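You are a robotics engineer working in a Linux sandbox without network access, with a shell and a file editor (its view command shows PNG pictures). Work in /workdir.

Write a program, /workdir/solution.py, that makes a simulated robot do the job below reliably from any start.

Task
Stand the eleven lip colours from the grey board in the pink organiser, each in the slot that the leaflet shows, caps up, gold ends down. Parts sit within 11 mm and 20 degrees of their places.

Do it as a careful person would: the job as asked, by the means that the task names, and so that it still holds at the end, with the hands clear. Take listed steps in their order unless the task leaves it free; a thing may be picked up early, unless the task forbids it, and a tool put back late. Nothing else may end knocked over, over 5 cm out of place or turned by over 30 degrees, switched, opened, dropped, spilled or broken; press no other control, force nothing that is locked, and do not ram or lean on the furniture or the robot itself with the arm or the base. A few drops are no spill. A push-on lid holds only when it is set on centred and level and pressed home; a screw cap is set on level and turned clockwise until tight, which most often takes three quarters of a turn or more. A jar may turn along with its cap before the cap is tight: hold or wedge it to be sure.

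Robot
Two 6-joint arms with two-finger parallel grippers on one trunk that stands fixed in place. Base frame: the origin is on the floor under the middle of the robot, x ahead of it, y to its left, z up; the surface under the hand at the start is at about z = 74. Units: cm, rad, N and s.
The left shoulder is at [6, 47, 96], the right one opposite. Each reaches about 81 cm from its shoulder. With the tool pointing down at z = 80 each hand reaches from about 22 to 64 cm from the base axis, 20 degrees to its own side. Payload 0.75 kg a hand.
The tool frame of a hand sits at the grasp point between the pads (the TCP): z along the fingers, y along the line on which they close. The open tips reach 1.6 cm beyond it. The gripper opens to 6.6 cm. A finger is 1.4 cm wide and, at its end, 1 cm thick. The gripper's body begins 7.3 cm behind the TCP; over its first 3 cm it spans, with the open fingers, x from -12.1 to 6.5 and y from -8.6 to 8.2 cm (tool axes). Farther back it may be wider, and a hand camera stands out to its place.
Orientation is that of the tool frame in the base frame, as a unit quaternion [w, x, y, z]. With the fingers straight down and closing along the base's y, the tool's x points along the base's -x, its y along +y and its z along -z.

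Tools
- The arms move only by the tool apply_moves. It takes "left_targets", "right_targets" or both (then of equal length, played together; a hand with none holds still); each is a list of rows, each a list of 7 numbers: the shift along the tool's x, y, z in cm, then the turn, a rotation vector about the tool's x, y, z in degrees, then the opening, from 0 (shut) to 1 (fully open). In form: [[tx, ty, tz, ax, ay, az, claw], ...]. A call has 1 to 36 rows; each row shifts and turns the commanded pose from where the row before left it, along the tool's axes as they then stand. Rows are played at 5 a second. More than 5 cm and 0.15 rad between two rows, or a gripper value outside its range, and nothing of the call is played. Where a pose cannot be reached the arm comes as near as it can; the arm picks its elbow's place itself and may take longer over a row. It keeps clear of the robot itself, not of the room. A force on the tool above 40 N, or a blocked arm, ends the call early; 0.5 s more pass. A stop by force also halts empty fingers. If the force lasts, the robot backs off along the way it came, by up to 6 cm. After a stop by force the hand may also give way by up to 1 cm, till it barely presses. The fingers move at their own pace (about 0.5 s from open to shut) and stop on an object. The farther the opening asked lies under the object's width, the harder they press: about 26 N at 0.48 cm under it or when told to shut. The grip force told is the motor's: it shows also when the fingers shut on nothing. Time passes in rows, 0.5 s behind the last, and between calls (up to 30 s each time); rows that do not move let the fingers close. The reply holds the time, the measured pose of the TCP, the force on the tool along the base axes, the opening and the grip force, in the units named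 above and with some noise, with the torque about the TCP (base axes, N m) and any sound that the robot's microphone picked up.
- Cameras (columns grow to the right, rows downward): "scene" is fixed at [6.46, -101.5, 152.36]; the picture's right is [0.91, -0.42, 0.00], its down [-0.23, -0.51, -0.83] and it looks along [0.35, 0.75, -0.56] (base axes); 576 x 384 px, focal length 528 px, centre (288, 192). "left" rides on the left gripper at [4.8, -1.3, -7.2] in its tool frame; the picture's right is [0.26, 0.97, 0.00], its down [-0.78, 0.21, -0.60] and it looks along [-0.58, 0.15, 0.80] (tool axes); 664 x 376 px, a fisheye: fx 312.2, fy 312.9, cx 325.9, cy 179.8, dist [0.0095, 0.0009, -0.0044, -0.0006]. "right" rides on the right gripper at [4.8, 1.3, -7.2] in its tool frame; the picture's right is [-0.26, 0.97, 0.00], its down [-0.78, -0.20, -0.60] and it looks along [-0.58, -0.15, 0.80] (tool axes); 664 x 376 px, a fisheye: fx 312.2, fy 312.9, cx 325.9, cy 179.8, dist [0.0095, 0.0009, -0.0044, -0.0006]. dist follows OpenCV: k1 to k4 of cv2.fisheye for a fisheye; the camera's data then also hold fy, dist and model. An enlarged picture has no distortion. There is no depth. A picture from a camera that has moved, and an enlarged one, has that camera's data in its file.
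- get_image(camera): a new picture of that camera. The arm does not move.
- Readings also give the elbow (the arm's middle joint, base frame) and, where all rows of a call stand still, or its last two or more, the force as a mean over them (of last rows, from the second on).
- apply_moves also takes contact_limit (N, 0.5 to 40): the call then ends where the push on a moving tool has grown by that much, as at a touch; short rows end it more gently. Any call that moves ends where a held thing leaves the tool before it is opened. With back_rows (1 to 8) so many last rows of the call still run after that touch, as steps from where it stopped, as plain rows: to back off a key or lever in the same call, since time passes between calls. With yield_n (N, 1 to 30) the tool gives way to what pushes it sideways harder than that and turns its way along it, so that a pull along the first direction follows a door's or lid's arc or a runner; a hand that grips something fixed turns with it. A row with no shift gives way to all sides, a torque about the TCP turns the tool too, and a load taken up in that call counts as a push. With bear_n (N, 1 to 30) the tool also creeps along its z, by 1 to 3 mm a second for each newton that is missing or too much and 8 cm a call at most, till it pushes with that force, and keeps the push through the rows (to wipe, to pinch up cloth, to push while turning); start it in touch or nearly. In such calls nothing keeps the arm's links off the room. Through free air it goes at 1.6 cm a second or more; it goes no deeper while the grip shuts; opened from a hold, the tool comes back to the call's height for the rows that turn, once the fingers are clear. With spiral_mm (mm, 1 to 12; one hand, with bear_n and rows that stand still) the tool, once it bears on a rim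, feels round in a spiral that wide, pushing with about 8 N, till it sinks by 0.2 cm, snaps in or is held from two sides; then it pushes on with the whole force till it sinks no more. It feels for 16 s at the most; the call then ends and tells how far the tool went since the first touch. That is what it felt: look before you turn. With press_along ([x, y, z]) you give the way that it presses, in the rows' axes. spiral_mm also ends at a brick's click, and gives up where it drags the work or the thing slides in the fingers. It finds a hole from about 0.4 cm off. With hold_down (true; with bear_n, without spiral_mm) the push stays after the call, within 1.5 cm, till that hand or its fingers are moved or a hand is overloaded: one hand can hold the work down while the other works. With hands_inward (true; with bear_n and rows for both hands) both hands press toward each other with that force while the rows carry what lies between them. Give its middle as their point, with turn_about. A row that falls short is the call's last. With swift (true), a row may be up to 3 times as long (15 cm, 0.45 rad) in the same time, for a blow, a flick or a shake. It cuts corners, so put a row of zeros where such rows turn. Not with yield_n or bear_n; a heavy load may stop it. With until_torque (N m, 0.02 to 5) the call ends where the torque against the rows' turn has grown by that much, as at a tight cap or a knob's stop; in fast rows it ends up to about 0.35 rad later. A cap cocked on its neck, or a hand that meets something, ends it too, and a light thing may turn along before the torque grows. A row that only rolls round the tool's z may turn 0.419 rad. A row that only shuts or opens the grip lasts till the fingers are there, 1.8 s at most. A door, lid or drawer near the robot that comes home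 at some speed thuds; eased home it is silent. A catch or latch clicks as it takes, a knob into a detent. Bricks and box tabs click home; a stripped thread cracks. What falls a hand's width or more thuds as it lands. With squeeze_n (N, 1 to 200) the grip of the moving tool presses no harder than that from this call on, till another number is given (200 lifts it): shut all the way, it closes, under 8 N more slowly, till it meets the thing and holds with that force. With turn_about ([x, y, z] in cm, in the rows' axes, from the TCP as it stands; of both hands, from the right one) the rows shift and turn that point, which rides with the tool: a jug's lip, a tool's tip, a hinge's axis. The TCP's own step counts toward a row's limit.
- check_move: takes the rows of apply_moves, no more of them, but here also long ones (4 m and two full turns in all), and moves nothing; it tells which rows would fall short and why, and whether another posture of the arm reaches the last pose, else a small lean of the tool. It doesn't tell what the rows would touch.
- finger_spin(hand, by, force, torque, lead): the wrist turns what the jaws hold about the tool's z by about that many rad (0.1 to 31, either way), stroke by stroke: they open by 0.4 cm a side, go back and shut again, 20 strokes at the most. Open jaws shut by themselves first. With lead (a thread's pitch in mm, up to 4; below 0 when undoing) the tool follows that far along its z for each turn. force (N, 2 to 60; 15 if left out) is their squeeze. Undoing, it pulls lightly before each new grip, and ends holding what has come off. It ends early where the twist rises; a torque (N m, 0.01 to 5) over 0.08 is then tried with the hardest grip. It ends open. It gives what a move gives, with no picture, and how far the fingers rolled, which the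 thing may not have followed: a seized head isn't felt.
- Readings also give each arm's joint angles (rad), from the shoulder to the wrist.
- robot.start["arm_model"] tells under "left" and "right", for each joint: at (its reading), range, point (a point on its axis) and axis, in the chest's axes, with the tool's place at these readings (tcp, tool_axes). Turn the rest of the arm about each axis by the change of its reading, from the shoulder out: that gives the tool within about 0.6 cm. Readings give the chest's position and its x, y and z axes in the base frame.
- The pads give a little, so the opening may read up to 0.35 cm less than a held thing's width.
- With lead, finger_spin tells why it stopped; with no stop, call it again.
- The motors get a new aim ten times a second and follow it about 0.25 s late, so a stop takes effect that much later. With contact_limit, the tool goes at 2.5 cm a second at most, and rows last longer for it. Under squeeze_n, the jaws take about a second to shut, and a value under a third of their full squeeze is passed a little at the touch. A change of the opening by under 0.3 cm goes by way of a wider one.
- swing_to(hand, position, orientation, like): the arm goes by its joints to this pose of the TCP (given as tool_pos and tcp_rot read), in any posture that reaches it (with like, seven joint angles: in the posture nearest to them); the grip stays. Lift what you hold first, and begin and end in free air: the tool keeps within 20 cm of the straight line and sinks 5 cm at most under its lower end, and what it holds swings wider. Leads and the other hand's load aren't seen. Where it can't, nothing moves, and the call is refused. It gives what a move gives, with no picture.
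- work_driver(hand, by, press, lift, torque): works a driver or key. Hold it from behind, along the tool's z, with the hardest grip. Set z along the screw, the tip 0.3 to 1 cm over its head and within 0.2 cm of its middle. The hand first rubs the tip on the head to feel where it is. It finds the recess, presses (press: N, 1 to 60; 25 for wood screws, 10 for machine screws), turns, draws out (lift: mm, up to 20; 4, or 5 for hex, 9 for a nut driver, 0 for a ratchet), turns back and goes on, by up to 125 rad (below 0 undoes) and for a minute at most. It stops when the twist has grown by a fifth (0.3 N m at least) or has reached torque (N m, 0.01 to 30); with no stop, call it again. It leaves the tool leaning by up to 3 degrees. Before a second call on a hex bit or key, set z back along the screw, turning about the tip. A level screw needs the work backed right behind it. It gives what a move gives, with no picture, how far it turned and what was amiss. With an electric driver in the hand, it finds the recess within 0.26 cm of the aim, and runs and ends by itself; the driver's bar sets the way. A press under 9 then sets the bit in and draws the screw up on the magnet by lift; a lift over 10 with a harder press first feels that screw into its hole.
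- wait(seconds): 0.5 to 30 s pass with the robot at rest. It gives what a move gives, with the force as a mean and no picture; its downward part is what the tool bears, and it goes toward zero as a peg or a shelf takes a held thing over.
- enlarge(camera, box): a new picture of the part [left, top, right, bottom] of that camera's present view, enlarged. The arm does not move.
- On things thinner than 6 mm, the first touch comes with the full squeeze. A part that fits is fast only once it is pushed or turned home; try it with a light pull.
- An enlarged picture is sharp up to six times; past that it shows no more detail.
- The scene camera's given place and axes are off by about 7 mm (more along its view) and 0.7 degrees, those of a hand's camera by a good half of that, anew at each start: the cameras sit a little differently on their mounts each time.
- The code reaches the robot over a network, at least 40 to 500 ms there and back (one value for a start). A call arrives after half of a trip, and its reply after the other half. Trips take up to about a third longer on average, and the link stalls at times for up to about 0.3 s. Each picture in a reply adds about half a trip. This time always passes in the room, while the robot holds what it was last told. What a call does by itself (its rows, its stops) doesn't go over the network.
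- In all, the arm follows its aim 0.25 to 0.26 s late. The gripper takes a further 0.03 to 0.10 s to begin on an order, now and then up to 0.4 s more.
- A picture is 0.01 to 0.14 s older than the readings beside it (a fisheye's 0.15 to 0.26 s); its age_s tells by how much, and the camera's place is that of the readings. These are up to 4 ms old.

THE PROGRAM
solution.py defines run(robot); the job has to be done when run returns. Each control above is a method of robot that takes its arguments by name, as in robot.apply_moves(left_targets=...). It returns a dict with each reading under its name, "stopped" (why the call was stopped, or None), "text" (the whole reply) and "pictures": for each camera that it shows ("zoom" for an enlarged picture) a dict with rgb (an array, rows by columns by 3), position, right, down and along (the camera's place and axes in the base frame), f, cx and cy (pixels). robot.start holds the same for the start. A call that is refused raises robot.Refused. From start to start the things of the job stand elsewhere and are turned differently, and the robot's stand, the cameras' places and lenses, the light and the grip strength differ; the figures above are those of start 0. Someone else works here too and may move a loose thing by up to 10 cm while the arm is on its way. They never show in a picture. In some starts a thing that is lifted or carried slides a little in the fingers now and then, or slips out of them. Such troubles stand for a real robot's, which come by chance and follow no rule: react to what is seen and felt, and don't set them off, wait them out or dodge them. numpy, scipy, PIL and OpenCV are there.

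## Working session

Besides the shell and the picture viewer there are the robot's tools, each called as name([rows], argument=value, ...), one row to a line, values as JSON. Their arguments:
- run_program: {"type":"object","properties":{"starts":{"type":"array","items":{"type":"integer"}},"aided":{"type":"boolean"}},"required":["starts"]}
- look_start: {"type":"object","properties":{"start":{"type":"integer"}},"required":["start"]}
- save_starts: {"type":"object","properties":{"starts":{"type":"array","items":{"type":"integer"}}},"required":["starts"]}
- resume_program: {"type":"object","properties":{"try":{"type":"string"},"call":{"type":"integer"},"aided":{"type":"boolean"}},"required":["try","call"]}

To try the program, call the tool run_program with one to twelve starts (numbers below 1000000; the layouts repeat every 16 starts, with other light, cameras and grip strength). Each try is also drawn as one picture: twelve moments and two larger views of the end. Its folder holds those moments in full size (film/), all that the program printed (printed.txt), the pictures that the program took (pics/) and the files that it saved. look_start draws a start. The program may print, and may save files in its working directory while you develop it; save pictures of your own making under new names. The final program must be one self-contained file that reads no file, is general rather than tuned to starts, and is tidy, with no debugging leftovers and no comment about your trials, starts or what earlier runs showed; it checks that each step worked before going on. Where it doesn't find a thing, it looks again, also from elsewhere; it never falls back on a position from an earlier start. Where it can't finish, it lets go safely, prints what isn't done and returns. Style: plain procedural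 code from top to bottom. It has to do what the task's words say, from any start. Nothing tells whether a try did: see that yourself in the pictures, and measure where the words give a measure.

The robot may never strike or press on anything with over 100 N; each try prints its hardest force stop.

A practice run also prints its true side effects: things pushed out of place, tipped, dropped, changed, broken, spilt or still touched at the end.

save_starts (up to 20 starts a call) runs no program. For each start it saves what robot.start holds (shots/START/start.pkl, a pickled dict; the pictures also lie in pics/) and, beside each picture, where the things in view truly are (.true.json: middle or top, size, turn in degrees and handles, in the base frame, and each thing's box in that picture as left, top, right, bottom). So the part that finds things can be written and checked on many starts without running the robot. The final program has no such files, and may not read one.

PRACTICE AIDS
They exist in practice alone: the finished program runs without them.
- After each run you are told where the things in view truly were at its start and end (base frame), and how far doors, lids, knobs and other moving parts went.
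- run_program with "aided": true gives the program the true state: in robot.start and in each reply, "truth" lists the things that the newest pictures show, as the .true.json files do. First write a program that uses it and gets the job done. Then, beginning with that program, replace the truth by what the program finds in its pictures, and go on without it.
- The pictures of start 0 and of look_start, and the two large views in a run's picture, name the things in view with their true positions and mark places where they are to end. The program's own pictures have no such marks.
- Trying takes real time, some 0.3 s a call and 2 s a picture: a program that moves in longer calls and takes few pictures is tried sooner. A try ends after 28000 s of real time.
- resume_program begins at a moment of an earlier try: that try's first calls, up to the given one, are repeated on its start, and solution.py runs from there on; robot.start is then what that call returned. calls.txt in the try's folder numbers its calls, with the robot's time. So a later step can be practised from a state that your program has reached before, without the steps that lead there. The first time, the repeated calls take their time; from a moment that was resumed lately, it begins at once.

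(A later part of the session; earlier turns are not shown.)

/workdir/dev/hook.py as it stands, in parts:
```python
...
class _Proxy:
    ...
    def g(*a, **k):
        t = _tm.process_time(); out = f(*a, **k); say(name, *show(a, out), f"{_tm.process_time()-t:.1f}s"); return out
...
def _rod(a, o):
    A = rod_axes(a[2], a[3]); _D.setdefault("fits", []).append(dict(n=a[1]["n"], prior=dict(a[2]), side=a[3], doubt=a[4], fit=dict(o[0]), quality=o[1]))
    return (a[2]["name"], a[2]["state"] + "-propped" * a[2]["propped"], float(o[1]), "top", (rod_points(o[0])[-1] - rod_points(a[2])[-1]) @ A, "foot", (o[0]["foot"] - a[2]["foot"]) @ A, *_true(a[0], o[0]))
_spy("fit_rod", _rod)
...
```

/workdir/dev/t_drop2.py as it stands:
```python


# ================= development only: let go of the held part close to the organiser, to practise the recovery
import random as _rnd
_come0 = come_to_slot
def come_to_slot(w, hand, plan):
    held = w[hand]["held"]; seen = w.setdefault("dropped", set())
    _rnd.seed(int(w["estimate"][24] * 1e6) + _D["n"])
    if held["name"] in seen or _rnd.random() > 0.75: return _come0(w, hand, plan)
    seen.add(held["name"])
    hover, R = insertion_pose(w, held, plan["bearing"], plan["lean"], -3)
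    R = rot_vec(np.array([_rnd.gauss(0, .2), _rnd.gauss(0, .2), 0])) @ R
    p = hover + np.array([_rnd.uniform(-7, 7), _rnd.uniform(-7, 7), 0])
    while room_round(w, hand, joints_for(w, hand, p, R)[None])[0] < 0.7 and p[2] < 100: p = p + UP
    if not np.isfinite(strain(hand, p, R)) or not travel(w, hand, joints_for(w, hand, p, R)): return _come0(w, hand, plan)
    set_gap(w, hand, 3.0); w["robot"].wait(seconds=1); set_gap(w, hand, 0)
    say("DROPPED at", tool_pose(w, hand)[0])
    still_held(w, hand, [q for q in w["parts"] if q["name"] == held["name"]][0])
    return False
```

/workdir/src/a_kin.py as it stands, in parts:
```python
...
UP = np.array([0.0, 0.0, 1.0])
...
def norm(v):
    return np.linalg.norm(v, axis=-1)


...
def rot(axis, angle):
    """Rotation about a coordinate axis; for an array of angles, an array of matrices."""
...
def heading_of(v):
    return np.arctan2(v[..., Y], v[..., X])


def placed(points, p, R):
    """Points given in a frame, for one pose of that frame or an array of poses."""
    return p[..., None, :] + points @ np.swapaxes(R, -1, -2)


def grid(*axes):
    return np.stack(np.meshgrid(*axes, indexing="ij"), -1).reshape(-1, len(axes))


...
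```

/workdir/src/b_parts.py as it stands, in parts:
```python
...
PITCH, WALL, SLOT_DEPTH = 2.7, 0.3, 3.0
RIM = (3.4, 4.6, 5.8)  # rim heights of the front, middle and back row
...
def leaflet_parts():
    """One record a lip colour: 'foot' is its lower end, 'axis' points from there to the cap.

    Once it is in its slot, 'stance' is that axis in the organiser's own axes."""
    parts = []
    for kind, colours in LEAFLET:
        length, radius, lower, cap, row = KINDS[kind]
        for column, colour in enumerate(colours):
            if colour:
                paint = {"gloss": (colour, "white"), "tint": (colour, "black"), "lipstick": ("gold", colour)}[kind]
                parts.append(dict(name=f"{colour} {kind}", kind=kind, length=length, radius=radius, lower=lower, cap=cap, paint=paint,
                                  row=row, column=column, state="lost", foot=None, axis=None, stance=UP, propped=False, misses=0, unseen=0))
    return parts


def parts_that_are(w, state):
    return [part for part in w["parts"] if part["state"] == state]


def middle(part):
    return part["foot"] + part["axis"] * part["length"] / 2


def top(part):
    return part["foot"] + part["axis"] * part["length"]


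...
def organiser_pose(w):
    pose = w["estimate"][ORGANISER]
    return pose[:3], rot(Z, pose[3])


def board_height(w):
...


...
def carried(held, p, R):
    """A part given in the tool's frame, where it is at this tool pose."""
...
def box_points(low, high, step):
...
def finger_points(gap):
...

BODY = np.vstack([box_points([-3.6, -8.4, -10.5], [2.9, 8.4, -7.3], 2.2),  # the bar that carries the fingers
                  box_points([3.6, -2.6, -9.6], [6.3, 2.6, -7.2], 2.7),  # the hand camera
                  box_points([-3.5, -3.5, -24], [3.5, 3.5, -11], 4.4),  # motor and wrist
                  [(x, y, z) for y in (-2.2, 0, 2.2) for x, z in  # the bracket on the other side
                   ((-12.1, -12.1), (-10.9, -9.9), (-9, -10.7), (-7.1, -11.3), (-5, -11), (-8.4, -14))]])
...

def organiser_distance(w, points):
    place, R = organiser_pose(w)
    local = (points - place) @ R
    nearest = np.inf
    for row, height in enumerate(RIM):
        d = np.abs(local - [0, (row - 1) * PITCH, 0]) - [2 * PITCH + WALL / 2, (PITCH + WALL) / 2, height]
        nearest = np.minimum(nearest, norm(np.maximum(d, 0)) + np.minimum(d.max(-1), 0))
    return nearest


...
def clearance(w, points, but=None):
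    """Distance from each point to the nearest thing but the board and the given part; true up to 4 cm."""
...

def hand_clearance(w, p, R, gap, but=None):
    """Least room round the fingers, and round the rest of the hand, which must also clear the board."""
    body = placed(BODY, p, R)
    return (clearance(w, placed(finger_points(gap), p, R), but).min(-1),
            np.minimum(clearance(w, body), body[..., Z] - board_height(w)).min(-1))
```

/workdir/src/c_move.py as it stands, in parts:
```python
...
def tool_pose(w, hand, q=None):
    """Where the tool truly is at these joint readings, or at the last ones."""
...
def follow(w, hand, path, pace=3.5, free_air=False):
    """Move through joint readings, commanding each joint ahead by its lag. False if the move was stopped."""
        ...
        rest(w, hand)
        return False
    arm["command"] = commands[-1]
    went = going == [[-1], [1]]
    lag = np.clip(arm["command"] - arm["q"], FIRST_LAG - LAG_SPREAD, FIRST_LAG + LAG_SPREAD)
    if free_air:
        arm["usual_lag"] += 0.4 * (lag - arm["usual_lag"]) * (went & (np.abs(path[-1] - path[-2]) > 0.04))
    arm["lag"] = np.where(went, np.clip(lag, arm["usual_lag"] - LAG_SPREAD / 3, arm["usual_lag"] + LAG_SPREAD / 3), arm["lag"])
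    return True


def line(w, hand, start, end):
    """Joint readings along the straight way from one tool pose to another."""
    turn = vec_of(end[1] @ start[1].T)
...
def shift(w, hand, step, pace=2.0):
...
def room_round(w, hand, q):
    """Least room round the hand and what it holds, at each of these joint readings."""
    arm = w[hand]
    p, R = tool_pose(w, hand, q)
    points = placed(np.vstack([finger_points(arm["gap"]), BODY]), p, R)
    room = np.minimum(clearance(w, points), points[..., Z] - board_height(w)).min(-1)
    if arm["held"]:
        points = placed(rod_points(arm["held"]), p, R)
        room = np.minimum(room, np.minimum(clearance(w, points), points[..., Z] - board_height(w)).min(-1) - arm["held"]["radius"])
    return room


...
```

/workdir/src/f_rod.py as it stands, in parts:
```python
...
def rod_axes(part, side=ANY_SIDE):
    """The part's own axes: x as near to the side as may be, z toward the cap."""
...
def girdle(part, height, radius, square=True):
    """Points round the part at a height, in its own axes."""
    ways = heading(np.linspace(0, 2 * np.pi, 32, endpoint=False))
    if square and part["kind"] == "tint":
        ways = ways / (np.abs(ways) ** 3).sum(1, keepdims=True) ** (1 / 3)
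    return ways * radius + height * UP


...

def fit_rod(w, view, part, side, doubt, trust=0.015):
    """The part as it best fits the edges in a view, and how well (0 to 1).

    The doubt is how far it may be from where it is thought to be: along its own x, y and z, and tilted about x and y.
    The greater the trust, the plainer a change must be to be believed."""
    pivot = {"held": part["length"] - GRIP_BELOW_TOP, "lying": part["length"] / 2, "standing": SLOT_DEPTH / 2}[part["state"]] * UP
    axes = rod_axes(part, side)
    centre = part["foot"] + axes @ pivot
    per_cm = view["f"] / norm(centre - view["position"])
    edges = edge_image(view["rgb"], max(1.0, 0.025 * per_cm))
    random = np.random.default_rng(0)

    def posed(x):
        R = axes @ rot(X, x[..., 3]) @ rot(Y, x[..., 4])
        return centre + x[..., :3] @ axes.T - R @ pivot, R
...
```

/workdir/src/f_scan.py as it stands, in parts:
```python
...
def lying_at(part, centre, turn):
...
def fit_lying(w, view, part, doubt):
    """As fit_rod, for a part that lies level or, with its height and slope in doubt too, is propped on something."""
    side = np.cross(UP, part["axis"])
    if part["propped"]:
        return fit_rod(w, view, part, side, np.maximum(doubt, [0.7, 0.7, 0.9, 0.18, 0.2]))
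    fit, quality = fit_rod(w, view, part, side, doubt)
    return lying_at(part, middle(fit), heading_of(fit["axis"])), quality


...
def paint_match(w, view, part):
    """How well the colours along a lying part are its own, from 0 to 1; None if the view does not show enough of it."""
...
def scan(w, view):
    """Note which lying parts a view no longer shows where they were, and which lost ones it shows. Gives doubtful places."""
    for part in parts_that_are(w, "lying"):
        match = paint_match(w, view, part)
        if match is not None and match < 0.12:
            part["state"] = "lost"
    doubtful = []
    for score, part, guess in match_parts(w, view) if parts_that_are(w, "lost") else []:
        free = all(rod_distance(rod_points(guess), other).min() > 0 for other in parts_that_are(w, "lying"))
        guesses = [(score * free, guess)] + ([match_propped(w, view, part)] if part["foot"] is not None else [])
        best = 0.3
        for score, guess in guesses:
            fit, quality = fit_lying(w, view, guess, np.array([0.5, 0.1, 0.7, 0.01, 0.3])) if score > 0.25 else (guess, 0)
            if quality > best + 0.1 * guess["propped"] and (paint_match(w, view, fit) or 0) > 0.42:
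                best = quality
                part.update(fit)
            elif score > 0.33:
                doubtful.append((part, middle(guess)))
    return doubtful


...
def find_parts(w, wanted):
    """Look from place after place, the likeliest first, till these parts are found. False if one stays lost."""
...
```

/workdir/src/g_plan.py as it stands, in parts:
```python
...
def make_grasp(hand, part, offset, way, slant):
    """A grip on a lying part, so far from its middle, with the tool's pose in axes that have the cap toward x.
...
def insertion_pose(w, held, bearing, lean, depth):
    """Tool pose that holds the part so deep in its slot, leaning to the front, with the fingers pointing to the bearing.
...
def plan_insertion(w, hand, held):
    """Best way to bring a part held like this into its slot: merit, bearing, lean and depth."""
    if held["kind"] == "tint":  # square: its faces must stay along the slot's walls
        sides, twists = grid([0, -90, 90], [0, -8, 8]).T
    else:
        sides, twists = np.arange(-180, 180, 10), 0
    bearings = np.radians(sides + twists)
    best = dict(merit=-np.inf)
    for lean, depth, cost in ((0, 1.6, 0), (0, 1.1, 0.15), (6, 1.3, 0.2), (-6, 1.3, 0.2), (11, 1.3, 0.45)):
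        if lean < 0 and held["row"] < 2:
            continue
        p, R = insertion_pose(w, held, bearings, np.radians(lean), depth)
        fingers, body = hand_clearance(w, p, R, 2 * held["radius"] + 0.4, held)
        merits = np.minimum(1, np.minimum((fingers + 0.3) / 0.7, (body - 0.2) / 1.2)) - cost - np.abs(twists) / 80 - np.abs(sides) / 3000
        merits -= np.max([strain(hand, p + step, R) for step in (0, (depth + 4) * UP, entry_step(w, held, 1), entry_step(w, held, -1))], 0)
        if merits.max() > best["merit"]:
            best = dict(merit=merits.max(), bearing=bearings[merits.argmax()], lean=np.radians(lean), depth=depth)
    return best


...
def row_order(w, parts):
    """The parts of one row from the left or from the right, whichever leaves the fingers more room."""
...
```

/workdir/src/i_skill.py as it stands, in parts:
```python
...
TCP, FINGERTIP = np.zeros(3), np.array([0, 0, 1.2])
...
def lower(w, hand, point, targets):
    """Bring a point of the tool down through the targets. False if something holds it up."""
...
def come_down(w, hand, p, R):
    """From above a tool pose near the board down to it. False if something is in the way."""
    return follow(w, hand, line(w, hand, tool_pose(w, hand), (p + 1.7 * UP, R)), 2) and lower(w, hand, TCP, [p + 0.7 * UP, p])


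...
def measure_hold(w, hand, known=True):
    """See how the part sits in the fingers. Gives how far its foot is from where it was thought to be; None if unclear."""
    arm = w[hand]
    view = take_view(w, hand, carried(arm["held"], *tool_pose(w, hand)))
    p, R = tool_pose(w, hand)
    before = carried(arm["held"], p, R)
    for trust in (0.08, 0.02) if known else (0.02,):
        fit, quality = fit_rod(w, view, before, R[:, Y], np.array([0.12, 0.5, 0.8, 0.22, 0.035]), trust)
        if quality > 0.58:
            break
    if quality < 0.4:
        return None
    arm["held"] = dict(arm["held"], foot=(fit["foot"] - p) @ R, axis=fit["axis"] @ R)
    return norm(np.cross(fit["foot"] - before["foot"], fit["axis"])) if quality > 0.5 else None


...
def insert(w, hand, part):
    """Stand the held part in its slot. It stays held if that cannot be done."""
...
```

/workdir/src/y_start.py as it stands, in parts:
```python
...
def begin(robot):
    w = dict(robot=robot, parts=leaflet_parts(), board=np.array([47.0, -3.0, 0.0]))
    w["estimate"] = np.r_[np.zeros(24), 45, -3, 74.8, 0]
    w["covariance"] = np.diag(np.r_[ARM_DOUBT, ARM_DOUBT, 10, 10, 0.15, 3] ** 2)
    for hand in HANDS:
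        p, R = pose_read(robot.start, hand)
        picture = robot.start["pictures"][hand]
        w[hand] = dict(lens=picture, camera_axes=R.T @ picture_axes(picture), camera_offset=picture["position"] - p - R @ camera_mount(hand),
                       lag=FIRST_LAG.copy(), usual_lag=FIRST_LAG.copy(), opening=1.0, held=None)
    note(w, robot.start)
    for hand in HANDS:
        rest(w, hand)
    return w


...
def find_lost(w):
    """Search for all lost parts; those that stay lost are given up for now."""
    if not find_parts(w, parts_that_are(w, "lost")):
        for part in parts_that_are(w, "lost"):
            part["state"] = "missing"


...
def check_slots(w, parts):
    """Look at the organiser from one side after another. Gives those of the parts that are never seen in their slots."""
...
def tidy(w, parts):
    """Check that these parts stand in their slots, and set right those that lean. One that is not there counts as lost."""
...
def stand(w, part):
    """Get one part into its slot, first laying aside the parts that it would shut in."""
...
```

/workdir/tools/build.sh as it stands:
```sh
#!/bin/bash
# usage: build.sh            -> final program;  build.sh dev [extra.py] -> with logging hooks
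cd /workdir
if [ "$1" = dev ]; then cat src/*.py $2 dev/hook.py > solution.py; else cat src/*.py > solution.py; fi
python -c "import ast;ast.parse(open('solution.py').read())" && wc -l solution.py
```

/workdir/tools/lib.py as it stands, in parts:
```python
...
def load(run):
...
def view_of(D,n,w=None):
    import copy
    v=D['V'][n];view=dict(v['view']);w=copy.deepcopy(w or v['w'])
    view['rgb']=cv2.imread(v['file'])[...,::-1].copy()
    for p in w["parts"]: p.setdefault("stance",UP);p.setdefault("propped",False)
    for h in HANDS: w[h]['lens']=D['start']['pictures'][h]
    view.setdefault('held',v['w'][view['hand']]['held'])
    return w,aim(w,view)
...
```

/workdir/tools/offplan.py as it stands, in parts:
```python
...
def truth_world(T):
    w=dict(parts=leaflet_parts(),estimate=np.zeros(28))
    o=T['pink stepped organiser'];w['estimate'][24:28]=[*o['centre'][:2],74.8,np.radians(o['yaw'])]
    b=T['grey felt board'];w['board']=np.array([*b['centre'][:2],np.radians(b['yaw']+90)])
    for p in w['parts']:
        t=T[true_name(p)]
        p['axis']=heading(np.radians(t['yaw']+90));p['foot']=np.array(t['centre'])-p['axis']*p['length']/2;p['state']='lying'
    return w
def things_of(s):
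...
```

```bash
cd /workdir && cp -r src old/src_018 && python - <<'E'
def sub(f,a,b):
    s=open(f).read(); assert s.count(a)==1,(f,a,s.count(a)); open(f,'w').write(s.replace(a,b))
B='src/b_parts.py'
sub(B,'''    """One record a lip colour: 'foot' is its lower end, 'axis' points from there to the cap.

    Once it is in its slot, 'stance' is that axis in the organiser's own axes."""''','''    """One record a lip colour: 'foot' is its lower end, 'axis' points from there to the cap.

    Once it is in its slot, 'stance' is that axis in the organiser's own axes. A part that was lost and found again may have
    'tumbled': it may then be 'propped' on something or, if it is a square tint, have a 'roll' about its axis."""''')
sub(B,'''state="lost", foot=None, axis=None, stance=UP, propped=False, misses=0, unseen=0))''','''state="lost", foot=None, axis=None, stance=UP,
                                  tumbled=False, propped=False, roll=0.0, misses=0, unseen=0))''')
sub(B,'''BODY = np.vstack([box_points([-3.6, -8.4, -10.5], [2.9, 8.4, -7.3], 2.2),  # the bar that carries the fingers
                  box_points([3.6, -2.6, -9.6], [6.3, 2.6, -7.2], 2.7),  # the hand camera
                  box_points([-3.5, -3.5, -24], [3.5, 3.5, -11], 4.4),  # motor and wrist
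                  [(x, y, z)''','''BODY_BOXES = np.array([[[-3.6, -8.4, -10.5], [2.9, 8.4, -7.3]],  # the bar that carries the fingers
                       [[3.6, -2.6, -9.6], [6.3, 2.6, -7.2]],  # the hand camera
                       [[-3.5, -3.5, -24], [3.5, 3.5, -11]]])  # motor and wrist
BODY = np.vstack([*[box_points(low, high, step) for (low, high), step in zip(BODY_BOXES, (2.2, 2.7, 4.4))],
                  [(x, y, z)''')
sub(B,'''def organiser_distance(w, points):
    place, R = organiser_pose(w)
    local = (points - place) @ R
    nearest = np.inf
    for row, height in enumerate(RIM):
        d = np.abs(local - [0, (row - 1) * PITCH, 0]) - [2 * PITCH + WALL / 2, (PITCH + WALL) / 2, height]
        nearest = np.minimum(nearest, norm(np.maximum(d, 0)) + np.minimum(d.max(-1), 0))
    return nearest
''','''def box_distance(points, centre, half):
    d = np.abs(points - centre) - half
    return norm(np.maximum(d, 0)) + np.minimum(d.max(-1), 0)


def organiser_distance(w, points):
    place, R = organiser_pose(w)
    local = (points - place) @ R
    return np.min([box_distance(local, [0, (row - 1) * PITCH, 0], [2 * PITCH + WALL / 2, (PITCH + WALL) / 2, height])
                   for row, height in enumerate(RIM)], 0)
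''')
sub(B,'''def hand_clearance(w, p, R, gap, but=None):
    """Least room round the fingers, and round the rest of the hand, which must also clear the board."""
    body = placed(BODY, p, R)
    return (clearance(w, placed(finger_points(gap), p, R), but).min(-1),
            np.minimum(clearance(w, body), body[..., Z] - board_height(w)).min(-1))
''','''def body_clearance(w, p, R):
    """Least room round the hand without its fingers; none at a pose from which it has been held back before."""
    body = placed(BODY, p, R)
    room = np.minimum(clearance(w, body), body[..., Z] - board_height(w)).min(-1)
    for part in parts_that_are(w, "standing"):  # a cap is slim enough to pass between the body's points
        cap = (top(part) - 0.7 * part["axis"] - p)[..., None, :] @ R
        room = np.minimum(room, box_distance(cap, BODY_BOXES.mean(1), np.ptp(BODY_BOXES, axis=1) / 2).min(-1) - part["radius"])
    for place, axes in w["blocked"]:
        room = np.where((norm(p - place) < 1.5) & ((R * axes).sum((-2, -1)) > 2.85), np.minimum(room, 0), room)
    return room


def hand_clearance(w, p, R, gap, but=None):
    """Least room round the fingers, and round the rest of the hand."""
    return clearance(w, placed(finger_points(gap), p, R), but).min(-1), body_clearance(w, p, R)
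''')
sub('src/c_move.py','''    points = placed(np.vstack([finger_points(arm["gap"]), BODY]), p, R)
    room = np.minimum(clearance(w, points), points[..., Z] - board_height(w)).min(-1)
''','''    points = placed(finger_points(arm["gap"]), p, R)
    room = np.minimum(np.minimum(clearance(w, points), points[..., Z] - board_height(w)).min(-1), body_clearance(w, p, R))
''')
sub('src/y_start.py','board=np.array([47.0, -3.0, 0.0]))','board=np.array([47.0, -3.0, 0.0]), blocked=[])')
sub('src/y_start.py','''    """Search for all lost parts; those that stay lost are given up for now."""
    if not find_parts(w, parts_that_are(w, "lost")):
        for part in parts_that_are(w, "lost"):
''','''    """Search for all lost parts, at last in their own slots; those that stay lost are given up for now."""
    if not find_parts(w, parts_that_are(w, "lost")):
        for part in check_slots(w, parts_that_are(w, "lost")):
''')
S='src/i_skill.py'
sub(S,'''    return follow(w, hand, line(w, hand, tool_pose(w, hand), (p + 1.7 * UP, R)), 2) and lower(w, hand, TCP, [p + 0.7 * UP, p])
''','''    if follow(w, hand, line(w, hand, tool_pose(w, hand), (p + 1.7 * UP, R)), 2) and lower(w, hand, TCP, [p + 0.7 * UP, p]):
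        return True
    w["blocked"].append((p, R))
    return False
''')
sub(S,'''        return True
    shift(w, hand, 3 * UP)
    return False
''','''        return True
    w["blocked"].append((stroke["p"][1], stroke["R"]))
    shift(w, hand, 3 * UP)
    return False
''')
sub(S,'''foot=(fit["foot"] - p) @ R, axis=fit["axis"] @ R)''','''foot=(fit["foot"] - p) @ R, axis=fit["axis"] @ R, roll=fit["roll"])''')
R_='src/f_rod.py'
sub(R_,'''        ways = ways / (np.abs(ways) ** 3).sum(1, keepdims=True) ** (1 / 3)
''','''        ways = ways / (np.abs(ways @ rot(Z, part["roll"])) ** 3).sum(1, keepdims=True) ** (1 / 3)
''')
sub(R_,'def fit_rod(w, view, part, side, doubt, trust=0.015):','def fit_outline(w, view, part, side, doubt, trust):')
open(R_,'a').write('''

def fit_rod(w, view, part, side, doubt, trust=0.015):
    """As fit_outline, with the best of all rolls that the part may have."""
    rolls = np.radians([0, 22.5, -22.5, 45]) if part["kind"] == "tint" and part["tumbled"] else [0.0]
    return max((fit_outline(w, view, dict(part, roll=roll), side, doubt, trust) for roll in rolls), key=lambda fit: fit[1])
''')
F='src/f_scan.py'
sub(F,'''    return lying_at(part, middle(fit), heading_of(fit["axis"])), quality''','''    return lying_at(fit, middle(fit), heading_of(fit["axis"])), quality''')
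sub(F,'''            if quality > best + 0.1 * guess["propped"] and (paint_match(w, view, fit) or 0) > 0.42:
                best = quality
                part.update(fit)
''','''            if quality > best and (paint_match(w, view, fit) or 0) > 0.42:
                best = quality + 0.03
                part.update(fit, tumbled=part["foot"] is not None)
''')
sub(F,'''        best = 0.3
        for score, guess in guesses:
            fit, quality = fit_lying(w, view, guess, np.array([0.5, 0.1, 0.7, 0.01, 0.3])) if score > 0.25 else (guess, 0)
            if quality > best and''','''        best = 0
        for (score, guess), enough in zip(guesses, (0.3, 0.52)):
            fit, quality = fit_lying(w, view, guess, np.array([0.5, 0.1, 0.7, 0.01, 0.3])) if score > 0.25 else (guess, 0)
            if quality > max(best, enough) and''')
G='src/g_plan.py'
sub(G,'''    if held["kind"] == "tint":  # square: its faces must stay along the slot's walls
        sides, twists = grid([0, -90, 90], [0, -8, 8]).T
    else:
        sides, twists = np.arange(-180, 180, 10), 0
    bearings = np.radians(sides + twists)
''','''    if held["kind"] == "tint":  # square: its faces must stay along the slot's walls
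        sides, twists = grid([0, -90, 90], [0, -8, 8]).T
    else:
        sides, twists = np.arange(-180, 180, 10), 0
    bearings = np.radians(sides + twists) - held["roll"]
''')
sub('tools/offplan.py',"estimate=np.zeros(28))","estimate=np.zeros(28),blocked=[])")
sub('tools/lib.py','p.setdefault("propped",False)','p.setdefault("propped",False);p.setdefault("roll",0.0);p.setdefault("tumbled",False);w.setdefault("blocked",[])')
E
python - <<'E'
import sys;sys.path.insert(0,'/workdir/tools')
from offplan import *
# check the sense of the roll: a rolled tint must end with its faces along the walls
w=truth_world(things_of(0));p=dict(w['parts'][5],roll=0.39);g=make_grasp('right',p,3,1,1.0);h=g['held']
pl=plan_insertion(w,'right',h);P,R=insertion_pose(w,h,pl['bearing'],0,1);c=carried(h,P,R)
A=rod_axes(c,R[:,Y]);face=A@rot(Z,h['roll'])[:,X];print(np.degrees(heading_of(face@organiser_pose(w)[1])),np.degrees(pl['bearing']))
G=girdle(h,0,1);print(np.degrees(heading_of(G[norm(G).argmin()])))
E
(python tools/offplan.py 0 1 2 3 4 5 6 7 > /tmp/a.txt &  python tools/offplan.py 8 9 10 11 12 13 14 15 > /tmp/b.txt; wait); cat /tmp/a.txt /tmp/b.txt
```

```text
90.0 67.65464598989789
22.500000000000004
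Still running in the background as job /tmp/bash_jobs.1000/d264c075ab4f (pid 1201).
```

```bash
cat /tmp/a.txt /tmp/b.txt | cut -c1-260
```

```text
0 44s n=3 bro[L1.0 s55 b-10]
1 82s n=5 
2 84s n=7 EARLY pin.0> yel[l.4>.7> L.9 s75 b-50] pin[l.0> r.3> R.4 s45 b90 l11 d1.3] ora[L.3 s75 b-82 l11 d1.3]
3 98s n=5 pur[L1.0 s55 b-100] bro[l.9> R1.0 s55 b-10]
4 61s n=5 red[R.9 s65 b-100] blu[r.1> L.2 s45 b82 l11 d1.3] ora[L.1 s65 b82 l11 d1.3] pin[l.4> L.6 s45 b8 l6 d1.3]
5 73s n=9 gre[R1.0 s55 b-10] pur[L.9 s55 b-110] ora[l.4>.5> R.6 s45 b0 l6 d1.3] bro[l.6>.6> R.9 s45 b-10]
6 80s n=4 pin[r.4> L.5 s45 b-8 l6 d1.3]
7 67s n=7 
8 76s n=4 bro[R.8 s55 b-10]
9 98s n=5 yel[l.4> L.7 s75 b-90] pin[r~.3> R.6 s45 b0 l6 d1.3]
10 76s n=5 pin[l~.2> R.3 s55 b-82 l11 d1.3] ora[l.4> R.5 s55 b-90 l11 d1.3] bro[L.2 s65 b100 l11 d1.3]
11 55s n=7 pin[l.4>.6> L.7 s45 b0 l6 d1.3]
12 72s n=4 blu[r.1> L.2 s45 b82 l11 d1.3]
13 78s n=7 yel[l.3> R.8 s55 b40] pin[l~.3>.5> R.6 s45 b0 l6 d1.3] ora[l.4> L.4 s55 b-90 l11 d1.3]
14 70s n=4 bro[L1.0 s65 b-10]
15 71s n=6 
```

```bash
cd /workdir && sed 's/_rnd.random() > 0.75/False/' dev/t_drop2.py > dev/t_drop3.py && cat >> dev/t_drop3.py <<'E'
def fill_organiser(w):
    for part in row_order(w, [part for part in w["parts"] if part["row"] == 1]):
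        stand(w, part)
    tidy(w, parts_that_are(w, "standing"))
E
sed -i 's|a\[2\]\["state"\] + "-propped" \* a\[2\]\["propped"\], float(o\[1\])|a[2]["state"] + "-propped" * a[2]["propped"] + f"-roll{np.degrees(o[0]['"'"'roll'"'"']):.0f}" * bool(o[0]["roll"]), float(o[1])|' dev/hook.py && grep -n "roll" dev/hook.py | cut -c1-200 && tools/build.sh dev dev/t_drop3.py
```

```text
46:    return (a[2]["name"], a[2]["state"] + "-propped" * a[2]["propped"] + f"-roll{np.degrees(o[0]['roll']):.0f}" * bool(o[0]["roll"]), float(o[1]), "top", (rod_points(o[0])[-1] - rod_points(a[2])[-1
1875 solution.py
```

run_program(starts=[54,57,63], aided=true)

```text
start 54: the program ran to its end; ended at 1158 s after 465 calls; force stops 0; side effects: lip purple on the floor; lip black on the floor; picture: runs/019_start54/film.png
truly, at the start (base frame, cm): pink stepped organiser middle [46.3, -10.7, 77.7], turned -150.0 degrees; red lip gloss middle [37.1, -31.0, 75.7], turned -93.0 degrees; yellow lip gloss middle [48.0, 11.3, 75.7], turned -80.0 degrees; purple lip gloss middle [35.0, -0.9, 75.7], turned 85.0 degrees; green lip gloss middle [50.0, -24.6, 75.7], turned 98.0 degrees; blue lip tint middle [49.9, -36.2, 75.7], turned -97.0 degrees; orange lip tint middle [34.0, 10.9, 75.7], turned -97.0 degrees; pink lip tint middle [49.0, -0.4, 75.7], turned -89.0 degrees; teal lip tint middle [35.6, -25.1, 75.7], turned -76.0 degrees; black lipstick middle [34.9, 4.9, 75.8], turned -82.0 degrees; white lipstick middle [35.8, -37.4, 75.8], turned 81.0 degrees; brown lipstick middle [48.1, 5.3, 75.8], turned 104.0 degrees; grey felt board middle [42.2, -12.8, 74.4], turned -87.0 degrees; white washing basket middle [52.5, 34.0, 78.5], turned 180.0 degrees; lilac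 t-shirt middle [54.8, 34.8, 78.8]
truly, at the end (base frame, cm): pink stepped organiser middle [38.9, -9.8, 77.7], turned -153.0 degrees; red lip gloss middle [37.1, -31.0, 75.7], turned -93.0 degrees; yellow lip gloss middle [48.0, 11.3, 75.7], turned -80.0 degrees; green lip gloss middle [50.0, -24.6, 75.7], turned 98.0 degrees; blue lip tint middle [42.6, -7.9, 80.8], turned 28.0 degrees; orange lip tint middle [40.0, -9.2, 80.8], turned -61.0 degrees; pink lip tint middle [37.7, -10.4, 80.8], turned 27.0 degrees; teal lip tint middle [30.0, -11.0, 79.2], turned -63.0 degrees; white lipstick middle [35.8, -37.4, 75.8], turned 81.0 degrees; brown lipstick middle [48.1, 5.3, 75.8], turned 104.0 degrees; lilac t-shirt middle [54.8, 34.8, 78.8]; white washing basket middle [52.5, 34.0, 78.5], turned 180.0 degrees; grey felt board middle [42.2, -12.8, 74.4], turned -87.0 degrees
Not in the organiser: red gloss, yellow gloss, purple gloss, green gloss, teal tint, black lipstick, white lipstick, brown lipstick

start 57: the program ran to its end; ended at 826 s after 305 calls; force stops 0; side effects: none; picture: runs/019_start57/film.png
truly, at the start (base frame, cm): pink stepped organiser middle [39.6, -12.3, 77.7], turned -24.0 degrees; red lip gloss middle [36.6, -32.3, 75.7], turned -99.0 degrees; yellow lip gloss middle [51.7, 8.8, 75.7], turned -86.0 degrees; purple lip gloss middle [37.5, -2.2, 75.7], turned 79.0 degrees; green lip gloss middle [50.1, -27.2, 75.7], turned 92.0 degrees; blue lip tint middle [48.9, -38.8, 75.7], turned -103.0 degrees; orange lip tint middle [37.7, 9.7, 75.7], turned -103.0 degrees; pink lip tint middle [51.5, -3.0, 75.7], turned -95.0 degrees; teal lip tint middle [35.7, -26.3, 75.7], turned -82.0 degrees; black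 lipstick middle [38.0, 3.6, 75.8], turned -88.0 degrees; white lipstick middle [34.7, -38.6, 75.8], turned 75.0 degrees; brown lipstick middle [51.2, 2.8, 75.8], turned 98.0 degrees; grey felt board middle [43.5, -14.7, 74.4], turned -93.0 degrees; white washing basket middle [52.5, 34.0, 78.5], turned 180.0 degrees; lilac t-shirt middle [54.8, 34.8, 78.8]; organiser leaflet middle [77.4, -21.0, 87.3], turned -97.0 degrees
truly, at the end (base frame, cm): pink stepped organiser middle [39.4, -12.0, 77.7], turned -24.0 degrees; red lip gloss middle [36.6, -32.3, 75.7], turned -99.0 degrees; yellow lip gloss middle [51.7, 8.8, 75.7], turned -86.0 degrees; purple lip gloss middle [37.5, -2.1, 75.7], turned 79.0 degrees; green lip gloss middle [50.1, -27.2, 75.7], turned 92.0 degrees; blue lip tint middle [35.8, -10.2, 80.8], turned -114.0 degrees; orange lip tint middle [38.3, -11.4, 80.8], turned 61.0 degrees; pink lip tint middle [40.6, -12.5, 80.8], turned -25.0 degrees; teal lip tint middle [42.8, -13.6, 80.8], turned 55.0 degrees; black lipstick middle [38.0, 3.6, 75.8], turned -88.0 degrees; white lipstick middle [34.7, -38.6, 75.8], turned 75.0 degrees; brown lipstick middle [51.2, 2.8, 75.8], turned 98.0 degrees; lilac t-shirt middle [54.8, 34.8, 78.8]; white washing basket middle [52.5, 34.0, 78.5], turned 180.0 degrees; grey felt board middle [43.5, -14.7, 74.4], turned -93.0 degrees
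Not in the organiser: red gloss, yellow gloss, purple gloss, green gloss, black lipstick, white lipstick, brown lipstick

start 63: the program ran to its end; ended at 1070 s after 410 calls; force stops 0; side effects: lip orange on the floor; picture: runs/019_start63/film.png
truly, at the start (base frame, cm): pink stepped organiser middle [39.6, 1.0, 77.7], turned -5.0 degrees; red lip gloss middle [41.2, -14.2, 75.7], turned -96.0 degrees; yellow lip gloss middle [54.1, 27.6, 75.7], turned -83.0 degrees; purple lip gloss middle [40.5, 16.0, 75.7], turned 82.0 degrees; green lip gloss middle [54.4, -8.4, 75.7], turned 95.0 degrees; blue lip tint middle [53.8, -20.0, 75.7], turned -100.0 degrees; orange lip tint middle [40.1, 27.8, 75.7], turned -100.0 degrees; pink lip tint middle [54.5, 15.8, 75.7], turned -92.0 degrees; teal lip tint middle [40.0, -8.2, 75.7], turned -79.0 degrees; black lipstick middle [40.7, 21.8, 75.8], turned -85.0 degrees; white lipstick middle [39.6, -20.5, 75.8], turned 78.0 degrees; brown lipstick middle [53.9, 21.6, 75.8], turned 101.0 degrees; lilac t-shirt middle [59.8, 49.8, 78.8]; white washing basket middle [57.5, 49.0, 78.5], turned 180.0 degrees; grey felt board middle [47.1, 3.8, 74.4], turned -90.0 degrees
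truly, at the end (base frame, cm): pink stepped organiser middle [39.6, 1.0, 77.7], turned -5.0 degrees; red lip gloss middle [41.2, -14.2, 75.7], turned -96.0 degrees; yellow lip gloss middle [54.1, 27.6, 75.7], turned -83.0 degrees; purple lip gloss middle [40.5, 16.0, 75.7], turned 82.0 degrees; green lip gloss middle [54.4, -8.4, 75.7], turned 95.0 degrees; orange lip tint middle [18.3, 24.6, 0.9], turned 62.0 degrees; pink lip tint middle [40.8, 0.9, 80.8], turned -94.0 degrees; teal lip tint middle [43.9, 0.8, 80.8], turned 74.0 degrees; black lipstick middle [40.7, 21.8, 75.8], turned -85.0 degrees; white lipstick middle [39.6, -20.5, 75.8], turned 78.0 degrees; brown lipstick middle [53.9, 21.6, 75.8], turned 101.0 degrees; folded lilac t-shirt middle [51.9, -48.4, 76.9], turned -89.0 degrees; folded lilac t-shirt middle [53.6, -47.9, 74.9], turned -91.0 degrees
Not in the organiser: red gloss, yellow gloss, purple gloss, green gloss, blue tint, orange tint, black lipstick, white lipstick, brown lipstick
```

```bash
cd /workdir; tools/brief.sh 019 | cut -c1-900; cat tools/orgmoves.py; python tools/orgmoves.py 019 | cut -c1-200
```

```text
== 019_start54: Not in the organiser: red gloss, yellow gloss, purple gloss, green gloss, teal tint, black lipstick, white lipstick, brown lipstick 
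[69]pintE:0.76l60- [85]blut:0.92r65?DC [116]blut:0.94r65+/ [132]orat:0.79l60- [148]orat:0.94r65?DC [167]orat:0.82r105-// [190]orat:0.92r65+ [199]pint:0.94r55?P [219]pint:0.76l60-!slip/ [223]pint:0.94r55?P [242]pint:0.73l60-/ [258]pint:0.94r55?DC [289]pint:0.24r75-///U//!snd [316]pint:0.94r65+ [331]teat:0.9r75?DC [465] ///////////////////////////////!short///////////SSSSSSSSSSSS
== 019_start57: Not in the organiser: red gloss, yellow gloss, purple gloss, green gloss, black lipstick, white lipstick, brown lipstick 
[68]teat:0.93r65?DC [88]teat:0.99r55?P [117]teat:0.99r55+ [131]pint:0.76r75- [146]pint:0.96r55?DC [174]pint:0.95r55+/ [190]orat:0.9l75?DC [215]orat:0.84r90-// [240]orat:0.96r55+ [255]blut:0.9r65?DC [273]blut:0.83r105-// [297]blut:0.92r45+ [305] 
== 019_start63: Not in the organiser: red gloss, yellow gloss, purple gloss, green gloss, blue tint, orange tint, black lipstick, white lipstick, brown lipstick 
[79]teat:0.84r90- [94]teat:0.99r55?DC [100]teat:0.97r65?/P [137]teat:0.99r55+// [152]pint:0.86l90- [167]pint:0.95l55?!sndDC [196]pint:0.03l60-/U/ [222]pint:0.9l75+ [237]orat:0.9l65?!snd!sndDC [323]blut:0.85r90-SSSS [338]blut:0.94r65?!sndDC [410] SSSS
import sys;sys.path.insert(0,'/workdir/tools')
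from lib import *
# when the organiser moved, and the greatest force changes
for d in sorted(glob.glob(f'/workdir/runs/{sys.argv[1]}*')):
    D=pickle.load(open(d+'/data.pkl','rb'));last=None;out=[];F=[]
    for c in D['calls']:
        r=c['r'];T=r.get('truth');T=T['things'] if isinstance(T,dict) else T
        if 'left_wrist_force' in r: F.append((max(norm(np.array(r[h+'_wrist_force'])) for h in HANDS),c['n']))
        for t in T or []:
            if t['name']=='pink stepped organiser':
                p=np.r_[t['centre'][:2],t['yaw']]
                if last is not None and (norm(p[:2]-last[0][:2])>0.15 or abs(p[2]-last[0][2])>1.1): out.append(f"[{last[1]}-{c['n']}]{p-last[0]}")
                last=(p,c['n'])
    print(d.split('/')[-1],*out,'F',[(round(f),n) for f,n in sorted(F)[-3:]])
019_start54 [16-17][-7.5  0.9 -3. ] F [(9, 173), (9, 13), (12, 287)]
019_start57 [112-113][-0.2  0.1  0. ] F [(9, 192), (9, 77), (10, 10)]
019_start63 F [(9, 184), (9, 189), (9, 187)]
```

View /workdir/runs/019_start54/film.png

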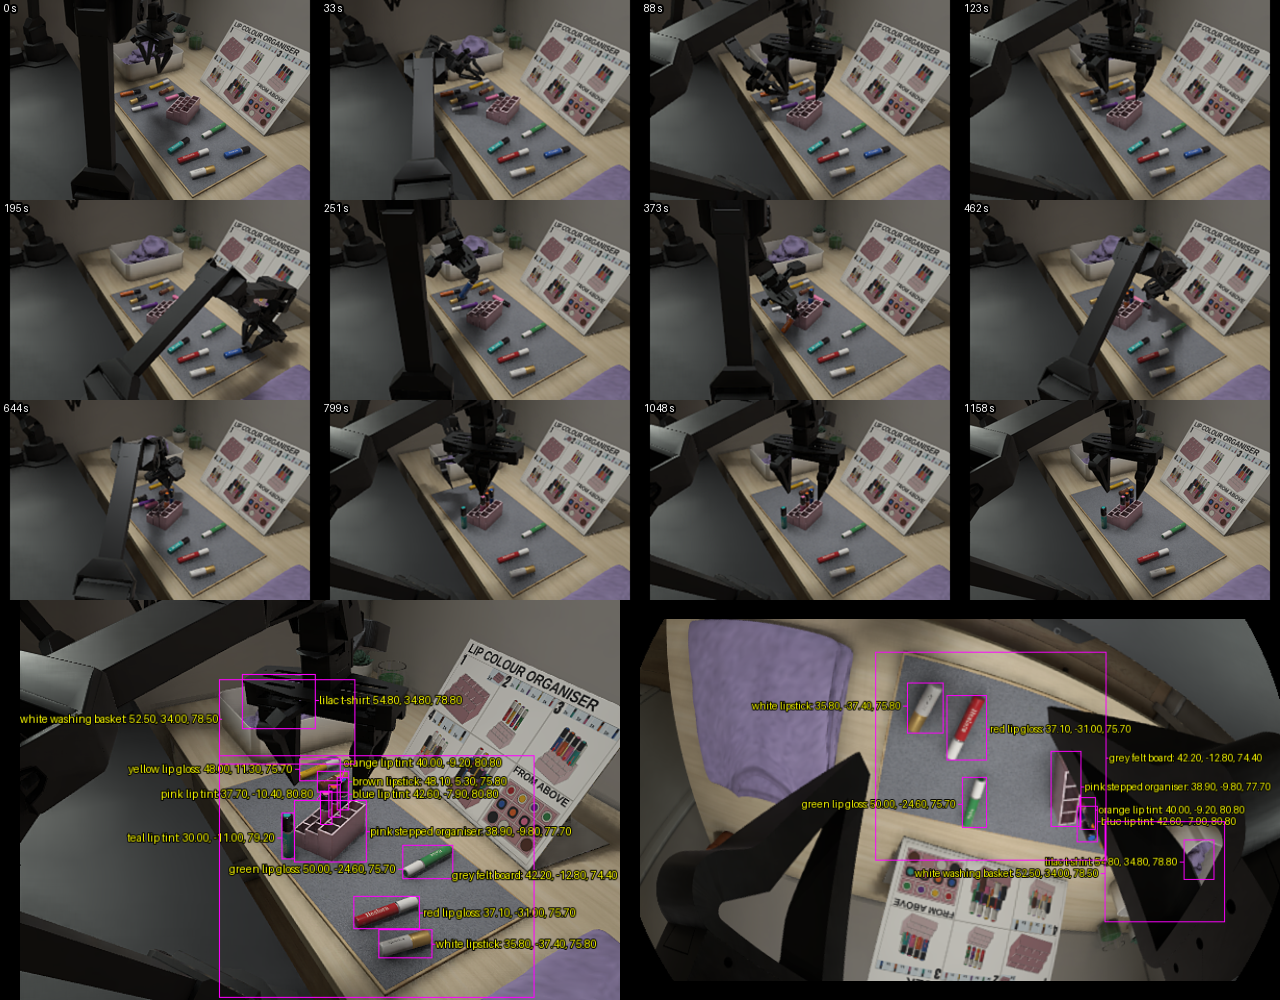

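```bash
cd /workdir && awk -F'[][]' '$2>=262 && $2<=290' runs/019_start54/log.txt | grep -v -E "match_propped|set_gap" | cut -c1-170; grep -E "SHORT|NOWAY" runs/019_start54/log.txt | cut -c1-300; python - <<'E'
import sys;sys.path.insert(0,'tools')
from lib import *
D=pickle.load(open('runs/019_start54/data.pkl','rb'));last={}
for c in D['calls'][250:300]:
    T=c['r'].get('truth');T=T['things'] if isinstance(T,dict) else T
    for t in T or []:
        if any(k in t['name'] for k in('purple','black','pink lip','orange lip')):
            k=(t['centre'],t['yaw'],t['tilt'])
            if last.get(t['name'])!=k: print(c['n'],t['name'],k)
            last[t['name']]=k
E
```

```text
[262] fit_rod purple gloss lying 0.61 top [-0.23  0.    0.23] foot [0.16 0.   0.24] T [0.07 0.07 0.  ] 0.4s
[262] fit_rod purple gloss lying-propped 0.62 top [ 0.43 -0.05 -0.02] foot [ 0.67 -0.09 -0.02] T [0.05 0.01 0.21] 0.4s
[262] fit_rod pink tint lying 0.46 top [ 1.43  0.   -0.34] foot [-0.94  0.   -0.01] T [-2.86 -0.17  0.  ] 1.7s
[262] fit_rod pink tint lying-propped-roll-22 0.5 top [ 1.44 -0.54 -0.77] foot [-0.97  0.59 -0.36] T [-2.95 -0.23  0.28] 1.9s
[262] scan lost: ['pink tint'] doubtful 2 6.6s
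[264] fit_rod pink tint lying 0.74 top [-0.35  0.   -0.1 ] foot [ 0.07 -0.   -0.09] T [ 0.11  0.12 -0.  ] 1.7s
[264] fit_rod pink tint lying-propped 0.73 top [-0.52 -0.05 -0.58] foot [ 0.18 -0.02 -0.55] T [0.09 0.12 0.19] 1.8s
[264] scan lost: [] doubtful 1 4.5s
[264] plan_move pink tint  -0.05 right 45.0 [ 49.04 -32.16  45.  ] 1.8s
[264] plan_push pink tint (0.84, 'right', array([-9.9, -1.1,  0. ]), array([ 0.26,  0.03, -0.97])) 4.3s
[268] nudge 76.86 [ 0.24 -0.12 -0.26] [-4.8 -6.8  1.1] 0.0s
[269] nudge 75.86 [ 0.06 -0.12  0.01] [-4.3 -5.5  0.3] 0.0s
[269] begin_stroke True 0.0s
[274] fit_rod purple gloss lying 0.64 top [-0.02 -0.   -0.16] foot [-0.08 -0.   -0.16] T [ 0.1   0.07 -0.  ] 0.4s
[274] fit_rod purple gloss lying-propped 0.64 top [ 0.64 -0.03 -0.01] foot [-0.86 -0.08  0.09] T [0.13 0.06 0.22] 0.5s
[274] fit_rod pink tint lying 0.67 top [ 0.59 -0.   -0.05] foot [-0.04 -0.   -0.03] T [ 0.14 -0.03 -0.  ] 1.6s
[274] fit_rod pink tint lying-propped 0.66 top [-0.05 -0.01 -0.25] foot [ 0.32 -0.04 -0.24] T [ 0.16 -0.01  0.22] 1.6s
[274] scan lost: [] doubtful 2 6.3s
[274] plan_move pink tint  0.24 right 75.0 [ 49.04 -32.16  45.  ] 1.7s
[278] fit_rod pink tint lying 0.73 top [-0.02 -0.   -0.13] foot [ 0.04  0.   -0.13] T [ 0.   -0.03 -0.  ] 1.5s
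[280] nudge 77.45 [0.18 0.12 0.04] [-1.1 -3.4  1.7] 0.0s
[281] nudge 76.75 [-0.04  0.03  0.17] [-1.7 -3.   0.8] 0.0s
[283] SOUND ['heard: thud, thud, thud, thud']
[283] pick pink tint True held 1.6s
[286] nudge 77.5 [-0.13  0.05  0.09] [-4.7 -1.   4.7] 0.0s
[287] nudge 76.8 [0.06 0.05 0.19] [-6.6 -1.1  9.6] 0.0s
[289] make_move ===== pink tint lying 1.6s
[289] plan_move pink tint  0.94 right 65.0 None 0.1s
[399] SHORT ["right hand out of reach, approached as far as the arm can: row 8 (row 8: the arm would meet the robot's body; short by 0.8 cm and 0.017 rad)"]
251 purple lip gloss ([35.0, -0.9, 75.7], 85.0, 90)
251 orange lip tint ([40.0, -9.2, 80.8], -61.0, 0)
251 pink lip tint ([49.7, -4.7, 78.6], -166.0, 89)
251 black lipstick ([34.9, 4.9, 75.8], -82.0, 90)
252 pink lip tint ([29.9, -13.6, 89.5], -88.0, 24)
254 pink lip tint ([29.8, -13.6, 89.4], -88.0, 24)
255 pink lip tint ([35.3, -6.7, 86.4], -63.0, 17)
256 purple lip gloss ([35.1, 1.5, 75.7], -92.0, 90)
256 pink lip tint ([39.4, -1.0, 75.7], 96.0, 90)
257 pink lip tint ([39.4, -0.9, 75.7], 80.0, 90)
270 purple lip gloss ([35.1, 1.5, 75.7], -91.0, 90)
270 pink lip tint ([32.2, -0.5, 75.7], 92.0, 90)
271 purple lip gloss ([35.1, 1.6, 75.7], -90.0, 90)
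271 pink lip tint ([32.2, -0.4, 75.7], -22.0, 90)
282 purple lip gloss ([26.4, 20.2, 75.0], -38.0, 89)
282 pink lip tint ([31.9, 0.5, 75.7], 120.0, 90)
282 black lipstick ([17.8, 26.6, 54.1], 132.0, 42)
283 purple lip gloss ([-1.0, 27.5, 0.9], -27.0, 90)
283 pink lip tint ([31.6, 0.1, 78.6], -164.0, 92)
283 black lipstick ([36.8, 12.7, 1.0], 104.0, 90)
284 purple lip gloss ([-6.0, 30.0, 0.9], -27.0, 90)
284 pink lip tint ([49.0, -32.5, 79.8], -139.0, 94)
284 black lipstick ([37.0, 11.8, 1.0], 104.0, 90)
285 pink lip tint ([49.0, -32.3, 77.0], -138.0, 94)
286 pink lip tint ([48.9, -32.3, 76.0], -143.0, 95)
287 pink lip tint ([49.0, -32.3, 75.7], 127.0, 90)
288 pink lip tint ([49.1, -32.3, 75.7], -90.0, 90)
296 pink lip tint ([49.1, -32.2, 75.7], 130.0, 90)
297 pink lip tint ([48.9, -32.3, 79.0], 163.0, 91)
298 pink lip tint ([35.7, -13.5, 92.6], -26.0, 53)
299 pink lip tint ([29.2, -13.7, 89.9], 12.0, 32)
```

```bash
cd /workdir && for s in 54 57 63; do grep -B7 "pick .* False" runs/019_start$s/log.txt | grep -v -E "set_gap .* [36]\.[46] |make_move|match_propped|^--|scan|fit_organiser|stands" | cut -c1-150; echo; done; python - <<'E'
import sys;sys.path.insert(0,'tools')
from lib import *
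D=pickle.load(open('runs/019_start63/data.pkl','rb'));last={}
for c in D['calls'][333:]:
    T=c['r'].get('truth');T=T['things'] if isinstance(T,dict) else T
    for t in T or []:
        if any(k in t['name'] for k in('blue',)):
            k=(t['centre'],t['yaw'],t['tilt'])
            if last.get(t['name'])!=k: print(c['n'],t['name'],k)
            last[t['name']]=k
E
```

```text
[190] plan_move pink tint  0.94 right 55.0 None 0.1s
[193] fit_rod pink tint lying 0.67 top [-0.29 -0.   -0.22] foot [-0.1   0.   -0.22] T [-0.06  0.15  0.01] 0.9s
[195] nudge 77.45 [0.12 0.17 0.53] [-5.4 -2.3  1.7] 0.0s
[196] nudge 77.45 [-0.25 -0.23 -0.43] [-3.8 -2.3  1.3] 0.0s
[197] nudge 76.75 [-0.08 -0.11 -0.03] [-6.2 -3.   1.4] 0.0s
[198] set_gap right 0 1.68 0.0s
[199] pick pink tint False lost 1.0s
[216] nudge 77.52 [ 0.2  -0.63  0.33] [-1.2  3.6  0.9] 0.0s
[217] nudge 76.82 [-0.1   0.09 -0.08] [-0.7 -1.2  2.7] 0.0s
[219] plan_move pink tint  0.94 right 55.0 None 0.1s
[223] fit_rod pink tint lying 0.39 top [-0.23  0.02  0.47] foot [-0.19  0.03  0.47] T [-3.34 -0.88  0.02] 2.1s
[223] pick pink tint False lost 2.2s

[85] fit_rod teal tint lying 0.67 top [-1.36 -0.01 -0.08] foot [ 0.97 -0.01  0.23] T [0.05 0.05 0.09] 0.6s
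[85] plan_move teal tint  0.99 right 55.0 None 0.1s
[88] fit_rod teal tint lying-roll22 0.45 top [ 0.72 -0.15 -0.73] foot [-0.91 -0.16 -0.58] T [-0.28  0.63 -0.06] 3.3s
[88] pick teal tint False lost 3.3s

[97] fit_rod teal tint lying 0.44 top [-2.49  0.01 -0.31] foot [0.82 0.01 0.34] T [-0.01 -0.03 -1.59] 0.5s
[97] fit_rod teal tint lying-propped 0.3 top [0.76 0.01 0.76] foot [-0.32  0.01  0.82] T [ 0.31  3.08 -1.38] 0.5s
[97] plan_move teal tint  0.97 right 65.0 None 0.1s
[100] fit_rod teal tint lying 0.41 top [ 0.01  0.02 -1.1 ] foot [ 0.36  0.02 -1.09] T [ 0.09  1.08 -1.57] 2.3s
[100] pick teal tint False lost 2.4s

334 blue lip tint ([40.0, -10.4, 87.5], 9.0, 24)
335 blue lip tint ([32.9, 1.9, 87.1], -5.0, 16)
336 blue lip tint ([20.6, -2.3, 28.5], 86.0, 147)
337 blue lip tint ([15.1, -8.3, 5.5], -20.0, 90)
```

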